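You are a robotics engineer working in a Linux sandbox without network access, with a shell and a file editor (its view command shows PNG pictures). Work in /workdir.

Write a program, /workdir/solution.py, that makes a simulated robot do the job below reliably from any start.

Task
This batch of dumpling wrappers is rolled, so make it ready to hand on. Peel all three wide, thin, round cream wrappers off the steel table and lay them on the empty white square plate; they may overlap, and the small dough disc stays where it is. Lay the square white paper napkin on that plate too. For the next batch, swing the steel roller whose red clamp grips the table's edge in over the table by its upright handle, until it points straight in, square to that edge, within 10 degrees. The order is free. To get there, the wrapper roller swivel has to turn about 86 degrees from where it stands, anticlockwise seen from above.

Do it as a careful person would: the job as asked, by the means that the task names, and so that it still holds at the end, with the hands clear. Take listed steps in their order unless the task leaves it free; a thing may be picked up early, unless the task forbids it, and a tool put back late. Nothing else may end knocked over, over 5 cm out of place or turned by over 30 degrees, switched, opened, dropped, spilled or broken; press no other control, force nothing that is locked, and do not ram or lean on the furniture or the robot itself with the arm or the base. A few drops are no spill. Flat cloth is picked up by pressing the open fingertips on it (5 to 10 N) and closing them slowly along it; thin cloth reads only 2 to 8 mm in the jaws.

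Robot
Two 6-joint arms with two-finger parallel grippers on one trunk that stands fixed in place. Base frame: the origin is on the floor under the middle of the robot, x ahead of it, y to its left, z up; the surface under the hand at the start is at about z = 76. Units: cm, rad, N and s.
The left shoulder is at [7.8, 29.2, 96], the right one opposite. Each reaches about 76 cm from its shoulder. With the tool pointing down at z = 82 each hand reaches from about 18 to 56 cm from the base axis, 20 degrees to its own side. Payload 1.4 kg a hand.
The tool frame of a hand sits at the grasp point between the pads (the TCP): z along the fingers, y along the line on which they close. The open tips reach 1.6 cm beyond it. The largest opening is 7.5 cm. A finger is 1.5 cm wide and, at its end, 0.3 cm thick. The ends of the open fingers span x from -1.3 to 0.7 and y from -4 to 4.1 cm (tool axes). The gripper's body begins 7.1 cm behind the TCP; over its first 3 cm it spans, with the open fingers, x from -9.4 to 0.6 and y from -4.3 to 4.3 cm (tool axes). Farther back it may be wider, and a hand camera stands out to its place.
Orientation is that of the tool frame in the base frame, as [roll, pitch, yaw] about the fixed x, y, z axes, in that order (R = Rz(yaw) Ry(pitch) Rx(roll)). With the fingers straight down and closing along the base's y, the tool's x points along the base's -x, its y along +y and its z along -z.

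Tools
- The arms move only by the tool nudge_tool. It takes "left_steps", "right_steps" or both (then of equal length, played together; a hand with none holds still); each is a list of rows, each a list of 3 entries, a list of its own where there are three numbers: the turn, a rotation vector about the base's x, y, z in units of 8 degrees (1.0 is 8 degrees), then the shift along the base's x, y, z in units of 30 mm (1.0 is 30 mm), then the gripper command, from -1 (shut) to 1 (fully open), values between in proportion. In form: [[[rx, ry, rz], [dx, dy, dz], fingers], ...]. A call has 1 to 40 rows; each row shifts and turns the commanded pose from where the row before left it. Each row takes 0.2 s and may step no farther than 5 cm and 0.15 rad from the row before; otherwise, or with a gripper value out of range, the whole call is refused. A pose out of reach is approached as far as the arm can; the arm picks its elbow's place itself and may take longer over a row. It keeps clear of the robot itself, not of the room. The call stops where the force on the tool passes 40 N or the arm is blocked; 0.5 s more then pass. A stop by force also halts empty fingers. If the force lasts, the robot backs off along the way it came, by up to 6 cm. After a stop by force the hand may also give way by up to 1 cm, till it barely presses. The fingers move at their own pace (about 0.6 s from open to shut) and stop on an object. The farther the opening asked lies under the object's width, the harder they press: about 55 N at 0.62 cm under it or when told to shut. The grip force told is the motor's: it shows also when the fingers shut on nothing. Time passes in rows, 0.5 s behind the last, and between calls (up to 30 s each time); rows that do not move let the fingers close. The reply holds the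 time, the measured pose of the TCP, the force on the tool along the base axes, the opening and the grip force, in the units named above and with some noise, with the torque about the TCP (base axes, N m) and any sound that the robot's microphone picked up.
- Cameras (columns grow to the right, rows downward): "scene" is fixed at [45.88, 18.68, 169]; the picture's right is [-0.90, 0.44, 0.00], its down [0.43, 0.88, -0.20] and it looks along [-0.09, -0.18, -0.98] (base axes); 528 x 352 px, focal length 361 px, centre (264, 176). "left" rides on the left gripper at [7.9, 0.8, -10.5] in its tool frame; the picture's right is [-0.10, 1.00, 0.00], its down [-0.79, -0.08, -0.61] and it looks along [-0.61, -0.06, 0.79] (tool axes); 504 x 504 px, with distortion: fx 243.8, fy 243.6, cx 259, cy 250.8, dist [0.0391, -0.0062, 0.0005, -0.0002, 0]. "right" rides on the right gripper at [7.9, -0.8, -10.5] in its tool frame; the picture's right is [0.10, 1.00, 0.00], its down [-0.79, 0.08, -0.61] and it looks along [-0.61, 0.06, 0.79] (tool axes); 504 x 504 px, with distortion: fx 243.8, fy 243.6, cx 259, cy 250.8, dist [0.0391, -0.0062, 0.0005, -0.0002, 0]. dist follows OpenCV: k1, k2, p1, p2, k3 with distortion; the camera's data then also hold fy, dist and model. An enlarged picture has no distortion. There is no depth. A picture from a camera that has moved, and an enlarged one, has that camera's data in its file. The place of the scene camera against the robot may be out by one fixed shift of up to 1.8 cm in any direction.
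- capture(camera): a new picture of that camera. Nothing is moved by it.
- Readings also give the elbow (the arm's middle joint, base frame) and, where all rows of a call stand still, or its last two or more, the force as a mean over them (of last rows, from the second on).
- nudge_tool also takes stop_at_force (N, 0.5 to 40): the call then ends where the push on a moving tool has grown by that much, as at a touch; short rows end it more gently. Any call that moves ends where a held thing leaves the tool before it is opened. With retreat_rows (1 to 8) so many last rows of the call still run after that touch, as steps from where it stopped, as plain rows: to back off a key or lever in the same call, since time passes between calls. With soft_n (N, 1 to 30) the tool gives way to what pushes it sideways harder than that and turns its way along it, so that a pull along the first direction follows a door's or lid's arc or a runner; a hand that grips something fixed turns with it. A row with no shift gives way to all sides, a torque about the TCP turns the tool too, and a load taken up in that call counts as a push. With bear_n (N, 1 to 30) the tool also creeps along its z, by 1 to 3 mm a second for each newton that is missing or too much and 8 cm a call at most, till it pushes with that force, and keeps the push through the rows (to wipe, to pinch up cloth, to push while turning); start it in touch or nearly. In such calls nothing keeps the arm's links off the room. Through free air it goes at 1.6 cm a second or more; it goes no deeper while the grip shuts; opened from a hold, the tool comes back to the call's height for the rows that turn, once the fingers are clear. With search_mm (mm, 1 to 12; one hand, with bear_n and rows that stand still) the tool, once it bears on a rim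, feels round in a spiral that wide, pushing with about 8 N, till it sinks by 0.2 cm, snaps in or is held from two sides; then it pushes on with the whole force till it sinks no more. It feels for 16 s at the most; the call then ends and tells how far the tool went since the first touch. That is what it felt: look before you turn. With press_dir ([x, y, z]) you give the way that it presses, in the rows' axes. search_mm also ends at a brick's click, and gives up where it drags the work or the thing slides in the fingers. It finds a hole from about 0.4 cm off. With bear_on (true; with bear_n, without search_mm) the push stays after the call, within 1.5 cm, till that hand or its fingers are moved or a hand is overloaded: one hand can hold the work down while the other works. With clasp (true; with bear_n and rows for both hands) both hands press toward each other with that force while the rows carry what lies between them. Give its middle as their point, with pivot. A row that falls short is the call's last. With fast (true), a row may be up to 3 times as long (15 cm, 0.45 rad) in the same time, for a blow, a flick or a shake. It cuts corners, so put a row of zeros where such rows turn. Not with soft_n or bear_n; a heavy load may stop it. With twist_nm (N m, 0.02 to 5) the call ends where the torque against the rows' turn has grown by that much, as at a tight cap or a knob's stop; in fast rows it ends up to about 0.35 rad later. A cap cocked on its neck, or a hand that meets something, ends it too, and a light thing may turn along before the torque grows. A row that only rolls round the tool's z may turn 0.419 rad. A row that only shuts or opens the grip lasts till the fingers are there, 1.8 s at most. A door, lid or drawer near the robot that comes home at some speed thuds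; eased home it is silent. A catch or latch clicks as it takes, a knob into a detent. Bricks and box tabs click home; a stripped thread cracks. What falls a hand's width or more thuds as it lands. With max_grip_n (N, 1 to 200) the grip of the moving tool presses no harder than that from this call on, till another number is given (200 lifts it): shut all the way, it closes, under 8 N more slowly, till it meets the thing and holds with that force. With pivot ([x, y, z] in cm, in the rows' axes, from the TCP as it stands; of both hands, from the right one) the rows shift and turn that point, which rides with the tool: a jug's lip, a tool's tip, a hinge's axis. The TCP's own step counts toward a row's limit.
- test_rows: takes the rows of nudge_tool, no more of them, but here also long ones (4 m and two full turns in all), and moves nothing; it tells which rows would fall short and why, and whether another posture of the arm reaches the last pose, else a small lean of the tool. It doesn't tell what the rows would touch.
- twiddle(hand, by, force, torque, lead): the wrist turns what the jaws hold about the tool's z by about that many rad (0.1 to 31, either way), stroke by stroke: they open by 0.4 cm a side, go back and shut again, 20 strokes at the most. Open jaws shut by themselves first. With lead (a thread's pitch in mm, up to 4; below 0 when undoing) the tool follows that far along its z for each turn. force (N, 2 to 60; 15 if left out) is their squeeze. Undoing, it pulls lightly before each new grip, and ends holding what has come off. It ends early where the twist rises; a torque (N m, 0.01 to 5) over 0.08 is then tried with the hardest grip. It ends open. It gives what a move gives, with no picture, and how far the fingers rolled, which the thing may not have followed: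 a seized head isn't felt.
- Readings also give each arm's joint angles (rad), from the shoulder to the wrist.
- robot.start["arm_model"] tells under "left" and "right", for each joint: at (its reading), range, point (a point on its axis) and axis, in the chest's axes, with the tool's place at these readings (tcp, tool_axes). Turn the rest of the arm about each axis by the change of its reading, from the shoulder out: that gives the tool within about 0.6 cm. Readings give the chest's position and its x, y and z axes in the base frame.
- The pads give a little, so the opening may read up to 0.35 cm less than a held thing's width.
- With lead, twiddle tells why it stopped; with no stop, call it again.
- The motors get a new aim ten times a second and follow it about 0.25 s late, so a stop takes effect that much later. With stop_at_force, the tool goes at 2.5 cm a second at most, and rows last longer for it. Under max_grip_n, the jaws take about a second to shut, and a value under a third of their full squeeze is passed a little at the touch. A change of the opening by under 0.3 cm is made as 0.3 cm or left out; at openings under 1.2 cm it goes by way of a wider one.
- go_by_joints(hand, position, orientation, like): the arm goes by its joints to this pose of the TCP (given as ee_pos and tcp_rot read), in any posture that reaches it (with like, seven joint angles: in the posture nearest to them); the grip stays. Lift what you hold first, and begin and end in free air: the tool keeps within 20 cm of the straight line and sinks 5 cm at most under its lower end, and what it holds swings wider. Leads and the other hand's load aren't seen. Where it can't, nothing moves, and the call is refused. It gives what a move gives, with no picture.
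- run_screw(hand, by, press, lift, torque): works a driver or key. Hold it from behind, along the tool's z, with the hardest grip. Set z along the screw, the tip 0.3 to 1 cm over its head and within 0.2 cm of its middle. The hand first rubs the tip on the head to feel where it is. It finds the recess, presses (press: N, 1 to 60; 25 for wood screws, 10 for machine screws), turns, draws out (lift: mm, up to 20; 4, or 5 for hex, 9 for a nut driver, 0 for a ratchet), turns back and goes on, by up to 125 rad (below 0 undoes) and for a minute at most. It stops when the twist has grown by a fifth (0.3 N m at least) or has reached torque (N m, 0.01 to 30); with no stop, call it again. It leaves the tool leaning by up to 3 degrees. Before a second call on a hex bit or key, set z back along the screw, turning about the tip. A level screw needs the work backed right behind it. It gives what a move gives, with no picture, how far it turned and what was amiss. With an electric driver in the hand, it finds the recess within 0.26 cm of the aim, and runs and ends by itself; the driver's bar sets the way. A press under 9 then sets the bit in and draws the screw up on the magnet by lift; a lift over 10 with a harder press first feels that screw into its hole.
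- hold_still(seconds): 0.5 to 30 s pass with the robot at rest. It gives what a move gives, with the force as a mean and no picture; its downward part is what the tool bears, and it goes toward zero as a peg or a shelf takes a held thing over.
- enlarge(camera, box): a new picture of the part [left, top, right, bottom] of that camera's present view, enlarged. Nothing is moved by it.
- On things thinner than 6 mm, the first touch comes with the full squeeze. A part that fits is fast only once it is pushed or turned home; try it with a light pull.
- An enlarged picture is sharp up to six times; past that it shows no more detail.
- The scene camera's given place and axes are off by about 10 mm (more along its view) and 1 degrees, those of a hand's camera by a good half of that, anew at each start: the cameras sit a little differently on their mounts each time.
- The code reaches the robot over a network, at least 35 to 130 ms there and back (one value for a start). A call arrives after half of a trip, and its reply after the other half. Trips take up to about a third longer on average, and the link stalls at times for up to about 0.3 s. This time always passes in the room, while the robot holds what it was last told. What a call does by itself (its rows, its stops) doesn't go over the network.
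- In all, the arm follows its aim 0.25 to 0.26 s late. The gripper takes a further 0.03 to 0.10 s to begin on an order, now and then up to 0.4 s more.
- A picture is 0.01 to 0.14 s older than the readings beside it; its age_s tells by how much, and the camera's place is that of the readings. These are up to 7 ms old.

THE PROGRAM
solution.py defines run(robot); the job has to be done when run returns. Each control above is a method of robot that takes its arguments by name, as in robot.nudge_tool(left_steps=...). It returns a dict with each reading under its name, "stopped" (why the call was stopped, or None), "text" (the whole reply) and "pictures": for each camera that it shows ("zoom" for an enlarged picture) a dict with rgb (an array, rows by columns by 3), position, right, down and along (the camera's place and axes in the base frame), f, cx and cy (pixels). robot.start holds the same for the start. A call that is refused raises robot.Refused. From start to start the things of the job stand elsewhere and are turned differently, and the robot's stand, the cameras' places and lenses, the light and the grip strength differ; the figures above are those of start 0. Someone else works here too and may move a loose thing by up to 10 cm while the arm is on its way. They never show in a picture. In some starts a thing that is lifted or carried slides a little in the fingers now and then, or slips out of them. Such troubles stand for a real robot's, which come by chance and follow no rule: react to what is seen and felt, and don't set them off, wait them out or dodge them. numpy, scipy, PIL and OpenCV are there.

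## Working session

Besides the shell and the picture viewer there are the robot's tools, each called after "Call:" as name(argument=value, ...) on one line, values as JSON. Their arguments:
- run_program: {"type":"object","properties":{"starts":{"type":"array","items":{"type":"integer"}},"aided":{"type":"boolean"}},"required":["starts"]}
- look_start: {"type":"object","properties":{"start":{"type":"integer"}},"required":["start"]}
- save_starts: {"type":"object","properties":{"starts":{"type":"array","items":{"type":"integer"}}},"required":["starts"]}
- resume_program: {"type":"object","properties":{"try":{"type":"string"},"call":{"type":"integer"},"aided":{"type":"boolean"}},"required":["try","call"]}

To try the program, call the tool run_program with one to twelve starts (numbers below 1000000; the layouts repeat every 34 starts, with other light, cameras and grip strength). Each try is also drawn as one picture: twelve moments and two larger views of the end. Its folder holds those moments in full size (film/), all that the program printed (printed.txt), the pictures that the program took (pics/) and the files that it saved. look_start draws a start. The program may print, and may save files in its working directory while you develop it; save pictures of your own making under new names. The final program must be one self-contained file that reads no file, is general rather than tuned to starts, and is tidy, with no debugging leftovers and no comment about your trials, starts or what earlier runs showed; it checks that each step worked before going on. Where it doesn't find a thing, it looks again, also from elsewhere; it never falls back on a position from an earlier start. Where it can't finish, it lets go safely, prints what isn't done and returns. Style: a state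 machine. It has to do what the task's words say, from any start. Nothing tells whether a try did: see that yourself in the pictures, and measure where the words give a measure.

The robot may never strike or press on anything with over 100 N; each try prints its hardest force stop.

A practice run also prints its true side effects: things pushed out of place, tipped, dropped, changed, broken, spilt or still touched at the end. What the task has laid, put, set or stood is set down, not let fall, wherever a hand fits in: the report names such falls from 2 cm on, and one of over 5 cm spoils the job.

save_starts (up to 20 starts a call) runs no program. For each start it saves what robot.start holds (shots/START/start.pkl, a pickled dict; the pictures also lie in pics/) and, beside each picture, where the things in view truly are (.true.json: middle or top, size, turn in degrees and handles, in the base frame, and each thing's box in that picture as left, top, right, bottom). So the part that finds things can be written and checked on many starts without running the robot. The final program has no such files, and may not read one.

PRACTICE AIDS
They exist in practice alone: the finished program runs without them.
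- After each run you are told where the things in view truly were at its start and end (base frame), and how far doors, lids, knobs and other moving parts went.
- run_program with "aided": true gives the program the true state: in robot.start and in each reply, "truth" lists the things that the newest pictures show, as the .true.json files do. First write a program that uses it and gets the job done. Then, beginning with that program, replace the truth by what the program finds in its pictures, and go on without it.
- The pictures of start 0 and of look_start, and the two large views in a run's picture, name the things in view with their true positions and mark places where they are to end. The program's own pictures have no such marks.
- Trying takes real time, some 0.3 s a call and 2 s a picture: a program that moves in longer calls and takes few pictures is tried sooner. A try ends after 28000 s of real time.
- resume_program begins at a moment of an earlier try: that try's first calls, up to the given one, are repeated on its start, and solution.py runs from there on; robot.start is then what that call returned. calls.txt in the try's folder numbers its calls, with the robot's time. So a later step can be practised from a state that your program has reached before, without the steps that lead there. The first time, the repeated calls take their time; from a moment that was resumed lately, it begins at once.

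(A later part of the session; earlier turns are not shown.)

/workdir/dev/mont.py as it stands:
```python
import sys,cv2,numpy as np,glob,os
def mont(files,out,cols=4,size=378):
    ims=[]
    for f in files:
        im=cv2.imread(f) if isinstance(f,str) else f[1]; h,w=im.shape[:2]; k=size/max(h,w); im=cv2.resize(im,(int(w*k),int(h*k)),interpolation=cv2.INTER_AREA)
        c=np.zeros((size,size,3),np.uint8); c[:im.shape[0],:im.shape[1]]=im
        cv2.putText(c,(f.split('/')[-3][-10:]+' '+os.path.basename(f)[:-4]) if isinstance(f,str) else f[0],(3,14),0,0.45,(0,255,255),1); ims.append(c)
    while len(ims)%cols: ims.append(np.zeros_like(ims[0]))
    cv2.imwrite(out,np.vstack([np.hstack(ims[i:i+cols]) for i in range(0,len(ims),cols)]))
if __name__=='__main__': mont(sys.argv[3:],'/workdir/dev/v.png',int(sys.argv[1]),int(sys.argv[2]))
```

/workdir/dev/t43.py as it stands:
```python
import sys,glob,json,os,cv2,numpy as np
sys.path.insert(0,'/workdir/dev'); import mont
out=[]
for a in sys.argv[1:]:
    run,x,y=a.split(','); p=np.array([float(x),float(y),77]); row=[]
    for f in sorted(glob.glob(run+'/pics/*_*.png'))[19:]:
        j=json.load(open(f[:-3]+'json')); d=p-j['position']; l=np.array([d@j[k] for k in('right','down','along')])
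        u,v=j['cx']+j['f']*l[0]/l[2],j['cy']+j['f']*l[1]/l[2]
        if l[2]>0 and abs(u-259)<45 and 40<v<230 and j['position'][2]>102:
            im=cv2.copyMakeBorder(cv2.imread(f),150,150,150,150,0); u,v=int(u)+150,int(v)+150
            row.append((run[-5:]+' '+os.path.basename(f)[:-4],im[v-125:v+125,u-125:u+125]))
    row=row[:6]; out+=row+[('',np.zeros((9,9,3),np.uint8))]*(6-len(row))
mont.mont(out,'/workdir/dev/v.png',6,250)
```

View /workdir/dev/v.png

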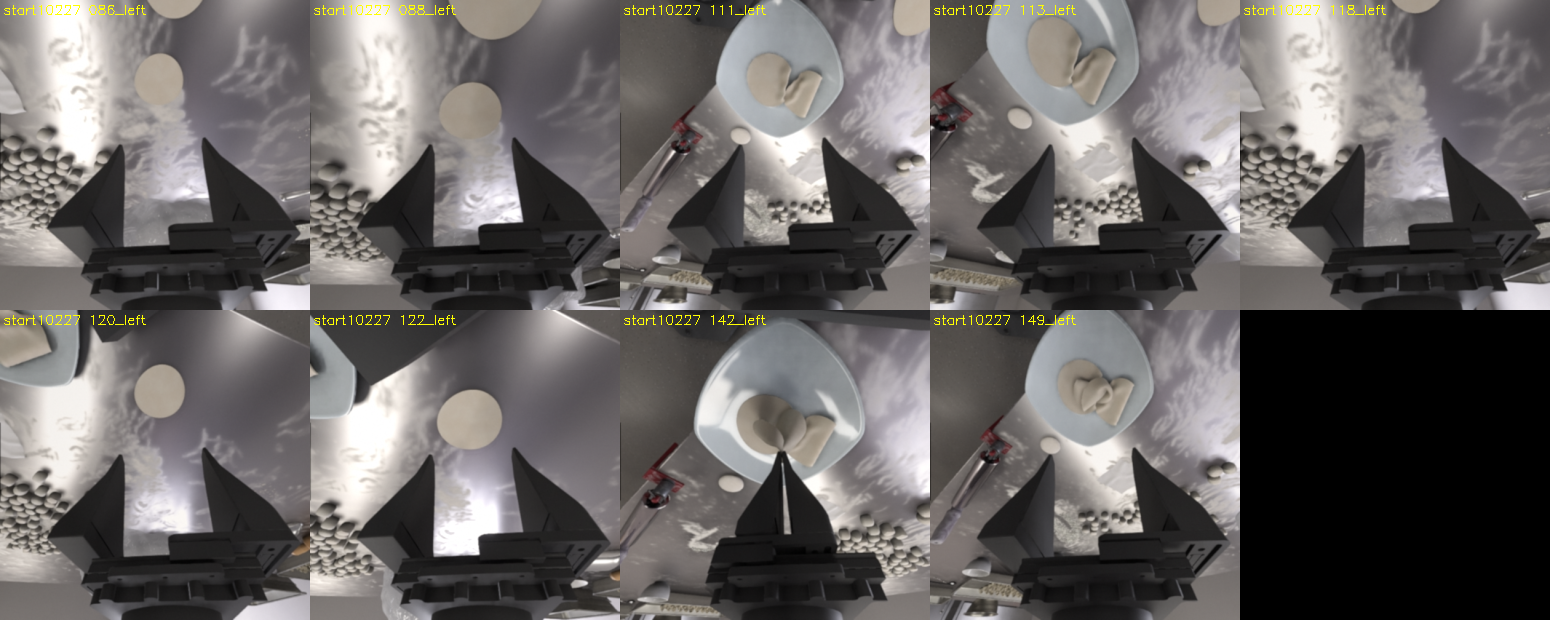

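Call:
run_program(starts=[10216,10221,10226,10230,10233,10258])

```text
start 10216: the program ran to its end; ended at 305 s after 157 calls; force stops 0; side effects: none; picture: runs/049_start10216/film.png
truly, at the start (base frame, cm): finished dumpling wrapper middle [59.0, 36.0, 76.1], its own corners [[56.2, 38.9, 76.1], [56.2, 33.3, 76.1], [61.9, 33.0, 76.1], [61.8, 38.7, 76.1]], 100% lying open; plate of wrappers middle [46.3, 18.3, 77.0], turned 89.0 degrees; finished dumpling wrapper middle [47.0, 36.0, 76.1], its own corners [[44.1, 38.9, 76.1], [44.2, 33.2, 76.1], [50.0, 33.0, 76.1], [49.9, 38.9, 76.1]], 100% lying open; finished dumpling wrapper middle [65.0, 24.0, 76.1], its own corners [[62.2, 27.0, 76.1], [61.9, 21.1, 76.1], [68.1, 21.5, 76.1], [68.0, 26.8, 76.1]], 100% lying open; paper napkin middle [65.0, 7.0, 76.1], its own corners [[58.9, 10.5, 76.0], [60.9, 1.3, 76.0], [70.5, 3.1, 76.0], [68.7, 12.4, 76.1]], 100% lying open; wrapper roller swivel middle [37.6, -7.1, 78.1], turned to 0.0 degrees (shut 0.0, open 360.0); wrapper roller middle [39.0, -20.6, 78.0], turned to 0.0 degrees (shut 0.0, open 360.0); dough disc middle [45.0, 1.0, 76.5]; wrapper roller handle middle [40.8, -33.0, 81.7], turned to -0.0 degrees (shut 0.0, open 30.0); dough piece middle [70.2, -12.9, 77.2]; dough piece middle [72.9, 14.9, 77.2]; dough piece middle [71.6, -10.3, 77.3]
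truly, at the end (base frame, cm): finished dumpling wrapper middle [46.6, 17.4, 77.1], its own corners [[46.2, 21.0, 77.2], [42.8, 16.9, 77.0], [47.2, 13.4, 77.0], [50.5, 18.1, 76.9]], 100% lying open; plate of wrappers middle [46.3, 18.3, 77.0], turned 89.0 degrees; finished dumpling wrapper middle [47.2, 19.8, 77.4], its own corners [[46.0, 23.4, 77.1], [43.6, 18.6, 77.2], [48.8, 16.0, 77.2], [50.5, 21.3, 76.9]], 98% lying open; finished dumpling wrapper middle [45.4, 16.9, 76.9], its own corners [[44.6, 21.0, 77.2], [41.3, 16.2, 76.9], [46.9, 13.3, 76.9], [49.4, 18.0, 77.0]], 100% lying open; paper napkin middle [46.1, 18.4, 77.7], its own corners [[40.2, 20.4, 77.1], [42.2, 13.3, 77.1], [51.6, 14.9, 77.2], [49.0, 23.8, 77.8]], 91% lying open; wrapper roller swivel middle [38.1, -6.6, 78.1], turned to 84.2 degrees (shut 0.0, open 360.0)
truly, parts that move: wrapper roller swivel turns from 0 (shut) to 360 (open) degrees: 0 at the start, -2 to 84.2 on the way, 84.2 at the end; wrapper roller turns from 0 (shut) to 360 (open) degrees: 0 at the start, -1060.4 to 25.1 on the way, -1060.4 at the end; wrapper roller handle turns from 0 (shut) to 30 (open) degrees: -0 at the start, -0 to -0 on the way, -0 at the end
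Done.

start 10221: the program ran to its end; ended at 330 s after 177 calls; force stops 0; side effects: none; picture: runs/049_start10221/film.png
truly, at the start (base frame, cm): finished dumpling wrapper middle [54.0, 31.0, 76.1], its own corners [[51.2, 33.9, 76.1], [51.2, 28.3, 76.1], [56.9, 28.0, 76.1], [56.8, 33.7, 76.1]], 100% lying open; plate of wrappers middle [38.6, 14.0, 77.0], turned -167.0 degrees; finished dumpling wrapper middle [42.0, 31.0, 76.1], its own corners [[39.1, 33.9, 76.1], [39.2, 28.2, 76.1], [45.0, 28.0, 76.1], [44.9, 33.9, 76.1]], 100% lying open; finished dumpling wrapper middle [60.0, 19.0, 76.1], its own corners [[57.2, 22.0, 76.1], [56.9, 16.1, 76.1], [63.1, 16.5, 76.1], [63.0, 21.8, 76.1]], 100% lying open; paper napkin middle [60.0, 2.0, 76.1], its own corners [[53.9, 5.5, 76.0], [55.9, -3.7, 76.0], [65.5, -1.9, 76.0], [63.7, 7.4, 76.1]], 100% lying open; wrapper roller swivel middle [32.6, -12.1, 78.1], turned to 0.0 degrees (shut 0.0, open 360.0); wrapper roller middle [34.0, -25.6, 78.0], turned to 0.0 degrees (shut 0.0, open 360.0); wrapper roller handle middle [35.8, -38.0, 81.7], turned to -0.0 degrees (shut 0.0, open 30.0); dough disc middle [40.0, -4.0, 76.5]; dough piece middle [67.9, 9.9, 77.2]; dough piece middle [65.2, -17.9, 77.2]; dough piece middle [66.5, -15.3, 77.3]; dough piece middle [71.1, 3.1, 77.2]; dough piece middle [72.3, -0.4, 77.2]; dough piece middle [73.2, 9.6, 77.2]; dough piece middle [70.8, -16.7, 77.1]
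truly, at the end (base frame, cm): plate of wrappers middle [38.6, 14.0, 77.0], turned -167.0 degrees; finished dumpling wrapper middle [37.6, 14.8, 77.5], its own corners [[37.4, 18.6, 78.1], [33.9, 14.8, 77.1], [37.9, 10.7, 77.2], [39.6, 14.8, 77.7]], 96% lying open; finished dumpling wrapper middle [37.6, 12.8, 76.9], its own corners [[37.2, 16.8, 76.9], [33.4, 12.4, 76.9], [38.6, 8.9, 76.9], [41.7, 13.2, 77.1]], 100% lying open; paper napkin middle [38.1, 13.4, 78.3], its own corners [[34.4, 17.6, 79.1], [32.8, 9.6, 77.2], [42.3, 8.4, 78.6], [41.9, 17.5, 80.8]], 87% lying open; wrapper roller swivel middle [33.1, -11.6, 78.1], turned to 84.1 degrees (shut 0.0, open 360.0)
truly, parts that move: wrapper roller swivel turns from 0 (shut) to 360 (open) degrees: 0 at the start, -3.8 to 84.1 on the way, 84.1 at the end; wrapper roller turns from 0 (shut) to 360 (open) degrees: 0 at the start, -1059.1 to 46.5 on the way, -1059.1 at the end; wrapper roller handle turns from 0 (shut) to 30 (open) degrees: -0 at the start, -0 to -0 on the way, -0 at the end
Done.

start 10226: the program ran to its end; ended at 319 s after 174 calls; force stops 0; side effects: none; picture: runs/049_start10226/film.png
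truly, at the start (base frame, cm): finished dumpling wrapper middle [59.0, 31.0, 76.1], its own corners [[56.2, 33.9, 76.1], [56.2, 28.3, 76.1], [61.9, 28.0, 76.1], [61.8, 33.7, 76.1]], 100% lying open; plate of wrappers middle [43.7, 13.4, 77.0], turned -104.0 degrees; finished dumpling wrapper middle [47.0, 31.0, 76.1], its own corners [[44.1, 33.9, 76.1], [44.2, 28.2, 76.1], [50.0, 28.0, 76.1], [49.9, 33.9, 76.1]], 100% lying open; finished dumpling wrapper middle [65.0, 19.0, 76.1], its own corners [[62.2, 22.0, 76.1], [61.9, 16.1, 76.1], [68.1, 16.5, 76.1], [68.0, 21.8, 76.1]], 100% lying open; paper napkin middle [65.0, 2.0, 76.1], its own corners [[58.9, 5.5, 76.0], [60.9, -3.7, 76.0], [70.5, -1.9, 76.0], [68.7, 7.4, 76.1]], 100% lying open; wrapper roller swivel middle [37.6, -12.1, 78.1], turned to 0.0 degrees (shut 0.0, open 360.0); wrapper roller middle [39.0, -25.6, 78.0], turned to 0.0 degrees (shut 0.0, open 360.0); wrapper roller handle middle [40.8, -38.0, 81.7], turned to -0.0 degrees (shut 0.0, open 30.0); dough disc middle [45.0, -4.0, 76.5]; dough piece middle [70.2, -17.9, 77.2]; dough piece middle [71.5, -15.3, 77.3]
truly, at the end (base frame, cm): finished dumpling wrapper middle [42.3, 12.1, 77.1], its own corners [[45.0, 15.0, 77.6], [39.5, 14.7, 77.0], [39.6, 9.0, 77.2], [45.3, 9.4, 77.1]], 100% lying open; plate of wrappers middle [43.7, 13.4, 77.0], turned -104.0 degrees; finished dumpling wrapper middle [44.6, 14.5, 77.3], its own corners [[43.9, 18.4, 77.2], [40.9, 13.6, 77.2], [45.8, 10.5, 77.2], [48.1, 15.7, 76.9]], 99% lying open; finished dumpling wrapper middle [42.9, 11.5, 76.9], its own corners [[42.1, 15.4, 76.9], [38.9, 10.6, 76.9], [44.5, 7.9, 76.9], [46.9, 12.6, 77.0]], 100% lying open; paper napkin middle [43.7, 13.1, 77.8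], its own corners [[39.0, 15.6, 79.2], [38.9, 8.6, 77.2], [48.6, 8.8, 77.1], [47.3, 18.0, 78.2]], 90% lying open; wrapper roller swivel middle [38.1, -11.6, 78.1], turned to 84.1 degrees (shut 0.0, open 360.0)
truly, parts that move: wrapper roller swivel turns from 0 (shut) to 360 (open) degrees: 0 at the start, -2.5 to 84.1 on the way, 84.1 at the end; wrapper roller turns from 0 (shut) to 360 (open) degrees: 0 at the start, -1057.9 to 32.2 on the way, -1057.9 at the end; wrapper roller handle turns from 0 (shut) to 30 (open) degrees: -0 at the start, -0 to -0 on the way, -0 at the end
Done.

start 10230: the program ran to its end; ended at 308 s after 160 calls; force stops 0; side effects: none; picture: runs/049_start10230/film.png
truly, at the start (base frame, cm): finished dumpling wrapper middle [59.0, 31.0, 76.1], its own corners [[56.2, 33.9, 76.1], [56.2, 28.3, 76.1], [61.9, 28.0, 76.1], [61.8, 33.7, 76.1]], 100% lying open; plate of wrappers middle [44.6, 9.7, 77.0], turned 90.0 degrees; finished dumpling wrapper middle [47.0, 31.0, 76.1], its own corners [[44.1, 33.9, 76.1], [44.2, 28.2, 76.1], [50.0, 28.0, 76.1], [49.9, 33.9, 76.1]], 100% lying open; finished dumpling wrapper middle [65.0, 19.0, 76.1], its own corners [[62.2, 22.0, 76.1], [61.9, 16.1, 76.1], [68.1, 16.5, 76.1], [68.0, 21.8, 76.1]], 100% lying open; paper napkin middle [65.0, 2.0, 76.1], its own corners [[58.9, 5.5, 76.0], [60.9, -3.7, 76.0], [70.5, -1.9, 76.0], [68.7, 7.4, 76.1]], 100% lying open; wrapper roller swivel middle [37.6, -12.1, 78.1], turned to 0.0 degrees (shut 0.0, open 360.0); wrapper roller middle [39.0, -25.6, 78.0], turned to 0.0 degrees (shut 0.0, open 360.0); wrapper roller handle middle [40.8, -38.0, 81.7], turned to -0.0 degrees (shut 0.0, open 30.0); dough disc middle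 [45.0, -4.0, 76.5]; dough piece middle [70.2, -17.9, 77.2]; dough piece middle [71.5, -15.3, 77.3]; dough piece middle [74.9, -11.8, 77.2]; dough piece middle [75.8, -16.7, 77.1]; dough piece middle [72.9, 9.9, 77.2]; dough piece middle [78.2, -9.8, 77.3]
truly, at the end (base frame, cm): finished dumpling wrapper middle [45.2, 9.7, 77.2], its own corners [[45.8, 13.1, 77.6], [41.5, 10.2, 77.0], [44.8, 5.6, 77.0], [49.1, 9.3, 76.9]], 100% lying open; plate of wrappers middle [44.6, 9.7, 77.0], turned 90.0 degrees; finished dumpling wrapper middle [46.0, 10.9, 77.4], its own corners [[45.7, 14.6, 77.3], [42.3, 10.5, 77.2], [46.7, 6.8, 77.3], [49.6, 11.6, 76.9]], 96% lying open; finished dumpling wrapper middle [43.3, 8.0, 76.9], its own corners [[43.9, 11.7, 76.9], [39.3, 8.9, 76.9], [43.2, 4.1, 77.0], [47.4, 7.4, 77.0]], 100% lying open; paper napkin middle [45.5, 8.9, 77.8], its own corners [[41.0, 11.5, 78.7], [40.6, 4.4, 77.1], [50.3, 4.5, 77.3], [49.3, 13.8, 78.1]], 92% lying open; wrapper roller swivel middle [38.1, -11.6, 78.1], turned to 83.6 degrees (shut 0.0, open 360.0)
truly, parts that move: wrapper roller swivel turns from 0 (shut) to 360 (open) degrees: 0 at the start, -3.5 to 83.6 on the way, 83.6 at the end; wrapper roller turns from 0 (shut) to 360 (open) degrees: 0 at the start, -1049.4 to 43.3 on the way, -1049.4 at the end; wrapper roller handle turns from 0 (shut) to 30 (open) degrees: -0 at the start, -0 to -0 on the way, -0 at the end
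Done.

start 10233: the program ran to its end; ended at 305 s after 155 calls; force stops 0; side effects: none; picture: runs/049_start10233/film.png
truly, at the start (base frame, cm): finished dumpling wrapper middle [54.0, 31.0, 76.1], its own corners [[51.2, 33.9, 76.1], [51.2, 28.3, 76.1], [56.9, 28.0, 76.1], [56.8, 33.7, 76.1]], 100% lying open; plate of wrappers middle [43.4, 14.9, 77.0], turned -86.0 degrees; finished dumpling wrapper middle [42.0, 31.0, 76.1], its own corners [[39.1, 33.9, 76.1], [39.2, 28.2, 76.1], [45.0, 28.0, 76.1], [44.9, 33.9, 76.1]], 100% lying open; finished dumpling wrapper middle [60.0, 19.0, 76.1], its own corners [[57.2, 22.0, 76.1], [56.9, 16.1, 76.1], [63.1, 16.5, 76.1], [63.0, 21.8, 76.1]], 100% lying open; paper napkin middle [60.0, 2.0, 76.1], its own corners [[53.9, 5.5, 76.0], [55.9, -3.7, 76.0], [65.5, -1.9, 76.0], [63.7, 7.4, 76.1]], 100% lying open; wrapper roller swivel middle [32.6, -12.1, 78.1], turned to 0.0 degrees (shut 0.0, open 360.0); wrapper roller middle [34.0, -25.6, 78.0], turned to 0.0 degrees (shut 0.0, open 360.0); wrapper roller handle middle [35.8, -38.0, 81.7], turned to -0.0 degrees (shut 0.0, open 30.0); dough disc middle [40.0, -4.0, 76.5]; dough piece middle [65.2, -17.9, 77.2]; dough piece middle [66.5, -15.3, 77.3]; dough piece middle [70.8, -16.7, 77.1]; dough piece middle [72.2, -22.4, 77.2]; dough piece middle [69.9, -11.8, 77.2]; dough piece middle [72.9, -18.8, 77.1]; dough piece middle [75.4, -21.6, 77.1]
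truly, at the end (base frame, cm): finished dumpling wrapper middle [44.3, 14.4, 77.2], its own corners [[44.2, 17.0, 76.9], [40.5, 14.6, 77.0], [44.3, 10.4, 77.0], [48.2, 14.5, 77.2]], 100% lying open; plate of wrappers middle [43.4, 14.9, 77.0], turned -86.0 degrees; finished dumpling wrapper middle [43.1, 13.3, 76.9], its own corners [[42.0, 17.1, 76.9], [39.2, 12.2, 76.9], [45.0, 9.9, 76.9], [46.9, 14.7, 77.2]], 100% lying open; paper napkin middle [43.0, 14.8, 77.8], its own corners [[37.7, 17.9, 77.7], [38.7, 9.8, 77.1], [48.3, 10.8, 77.5], [46.3, 20.0, 77.7]], 91% lying open; wrapper roller swivel middle [33.1, -11.6, 78.1], turned to 85.5 degrees (shut 0.0, open 360.0)
truly, parts that move: wrapper roller swivel turns from 0 (shut) to 360 (open) degrees: 0 at the start, -2.4 to 85.5 on the way, 85.5 at the end; wrapper roller turns from 0 (shut) to 360 (open) degrees: 0 at the start, -1079.6 to 29.3 on the way, -1079.6 at the end; wrapper roller handle turns from 0 (shut) to 30 (open) degrees: -0 at the start, -0 to -0 on the way, -0 at the end
Done.

start 10258: the program ran to its end; ended at 391 s after 209 calls; force stops 0; side effects: none; picture: runs/049_start10258/film.png
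truly, at the start (base frame, cm): finished dumpling wrapper middle [19.8, 70.7, 76.1], its own corners [[15.8, 70.8, 76.1], [19.8, 66.8, 76.1], [23.9, 70.7, 76.1], [19.9, 74.7, 76.1]], 100% lying open; plate of wrappers middle [23.1, 47.6, 77.0], turned 20.0 degrees; finished dumpling wrapper middle [11.3, 62.2, 76.1], its own corners [[7.2, 62.2, 76.1], [11.3, 58.3, 76.1], [15.6, 62.2, 76.1], [11.3, 66.3, 76.1]], 100% lying open; finished dumpling wrapper middle [32.5, 66.5, 76.1], its own corners [[28.4, 66.6, 76.1], [32.4, 62.3, 76.1], [36.5, 66.9, 76.1], [32.6, 70.6, 76.1]], 100% lying open; paper napkin middle [44.5, 54.5, 76.1], its own corners [[37.8, 52.6, 76.0], [45.7, 47.5, 76.0], [51.2, 55.6, 76.0], [43.3, 60.9, 76.1]], 100% lying open; wrapper roller swivel middle [35.2, 25.1, 78.1], turned to 0.0 degrees (shut 0.0, open 360.0); dough disc middle [34.6, 36.0, 76.5]; wrapper roller middle [45.7, 16.6, 78.0], turned to 0.0 degrees (shut 0.0, open 360.0); wrapper roller handle middle [55.8, 9.1, 81.7], turned to -0.0 degrees (shut 0.0, open 30.0); dough piece middle [61.4, 46.9, 77.3]; dough piece middle [62.3, 44.1, 77.2]; dough piece middle [61.3, 51.7, 77.2]; dough piece middle [44.5, 65.6, 77.2]; dough piece middle [51.6, 63.0, 77.2]; dough piece middle [55.0, 61.5, 77.2]; dough piece middle [65.4, 48.9, 77.1]
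truly, at the end (base frame, cm): finished dumpling wrapper middle [22.8, 46.3, 77.1], its own corners [[21.0, 49.8, 77.6], [19.4, 44.5, 77.0], [24.7, 42.7, 76.9], [26.3, 48.2, 77.0]], 100% lying open; plate of wrappers middle [23.1, 47.6, 77.0], turned 20.0 degrees; paper napkin middle [22.8, 48.1, 78.1], its own corners [[18.4, 44.3, 80.3], [25.7, 42.5, 77.1], [28.4, 51.0, 77.1], [19.3, 52.9, 77.1]], 89% lying open; wrapper roller swivel middle [35.1, 25.8, 78.1], turned to 86.2 degrees (shut 0.0, open 360.0); dough disc middle [34.6, 36.0, 76.5]; wrapper roller middle [44.3, 35.7, 78.0], turned to -1078.7 degrees (shut 0.0, open 360.0); wrapper roller handle middle [52.5, 45.2, 81.7], turned to -0.0 degrees (shut 0.0, open 30.0); dough piece middle [44.5, 65.6, 77.2]; dough piece middle [51.6, 63.0, 77.2]; dough piece middle [48.5, 69.1, 77.2]; dough piece middle [55.0, 61.5, 77.2]; dough piece middle [39.7, 76.3, 77.1]; dough piece middle [52.4, 66.5, 77.2]; dough piece middle [48.2, 72.4, 77.3]; dough piece middle [38.6, 79.2, 77.2]; dough piece middle [61.4, 46.9, 77.3]
truly, parts that move: wrapper roller swivel turns from 0 (shut) to 360 (open) degrees: 0 at the start, -2.5 to 86.2 on the way, 86.2 at the end; wrapper roller turns from 0 (shut) to 360 (open) degrees: 0 at the start, -1078.7 to 30 on the way, -1078.7 at the end; wrapper roller handle turns from 0 (shut) to 30 (open) degrees: -0 at the start, -0 to -0 on the way, -0 at the end
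Stopped in carry: stopped in row 11 (left hand): the held thing left the tool; the commanded pose is now the measured one
Done.
```

```bash
cd /workdir; md5sum solution.py runs/049_start10258/solution.py runs/048_start10232/solution.py; python3 dev/t43.py runs/049_start10221,38.6,14 runs/049_start10233,43.4,14.9 runs/049_start10258,23.1,47.6; cp dev/v.png dev/v1.png;  P=($(ls runs/049_start10258/pics/*.png | sed -n '20,60p')); python3 dev/mont.py 8 195 ${P[@]}
```

```text
7f086ae1c666df49478f80649bbf9b57  solution.py
7f086ae1c666df49478f80649bbf9b57  runs/049_start10258/solution.py
7f086ae1c666df49478f80649bbf9b57  runs/048_start10232/solution.py
```

View /workdir/dev/v1.png

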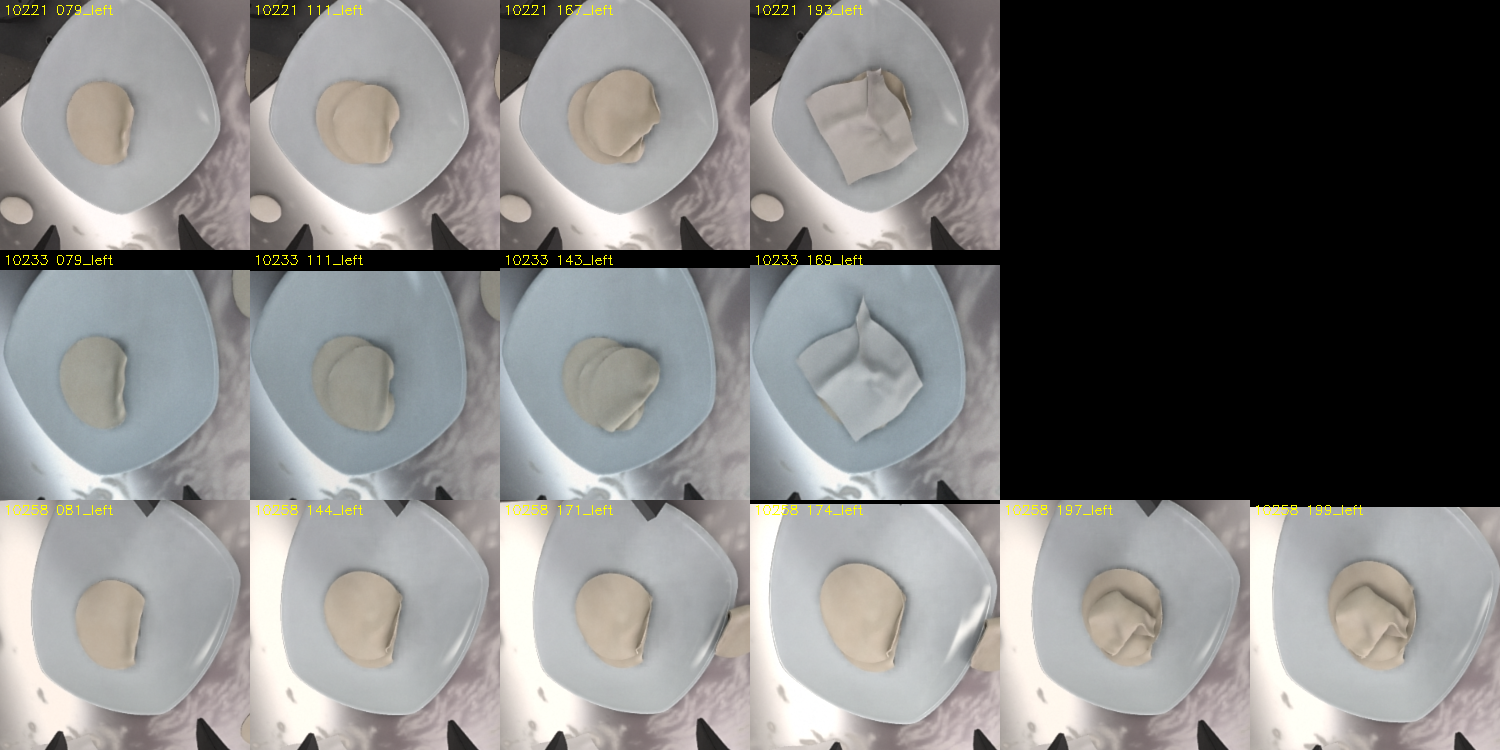

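View /workdir/dev/v.png

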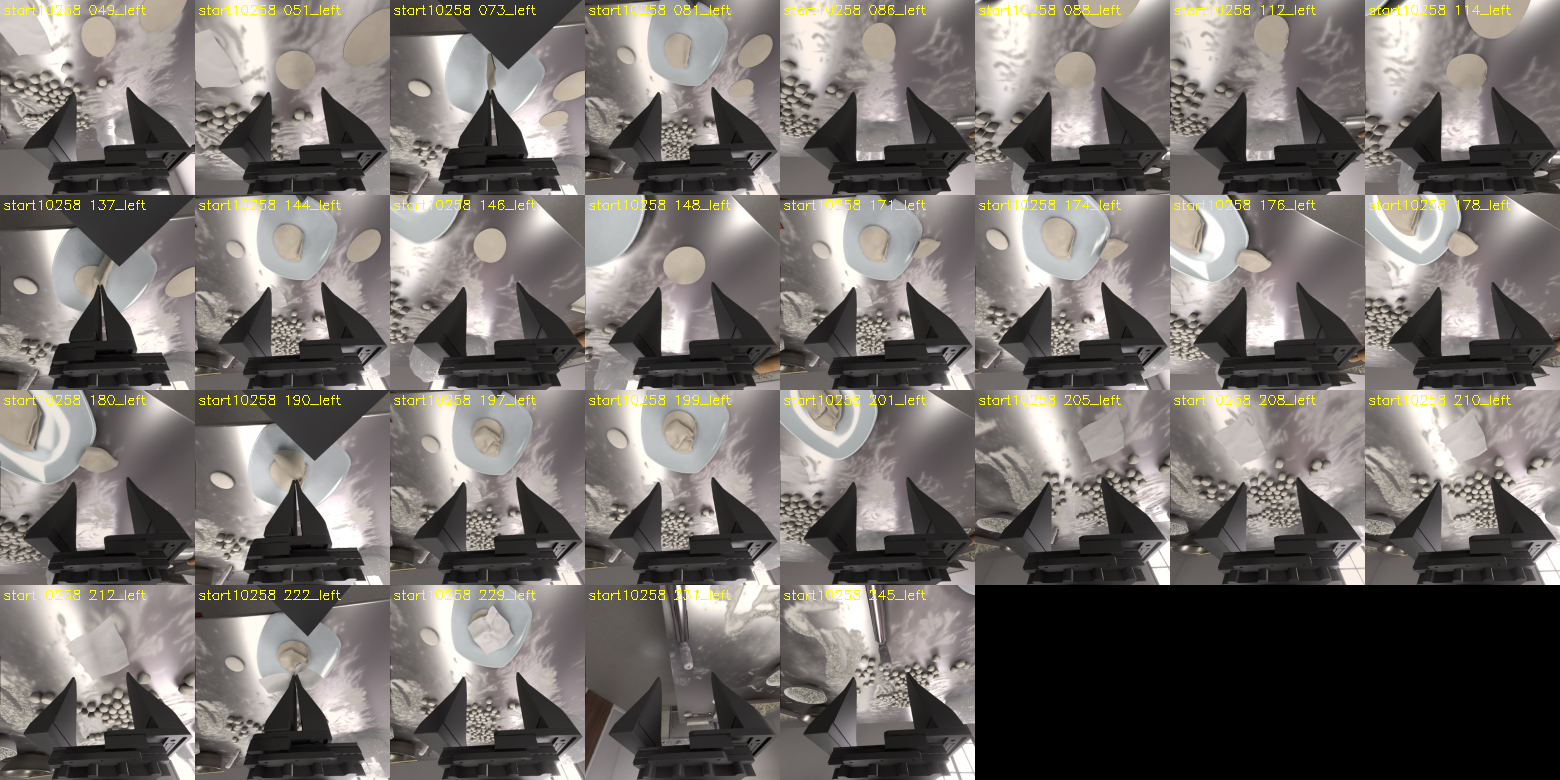

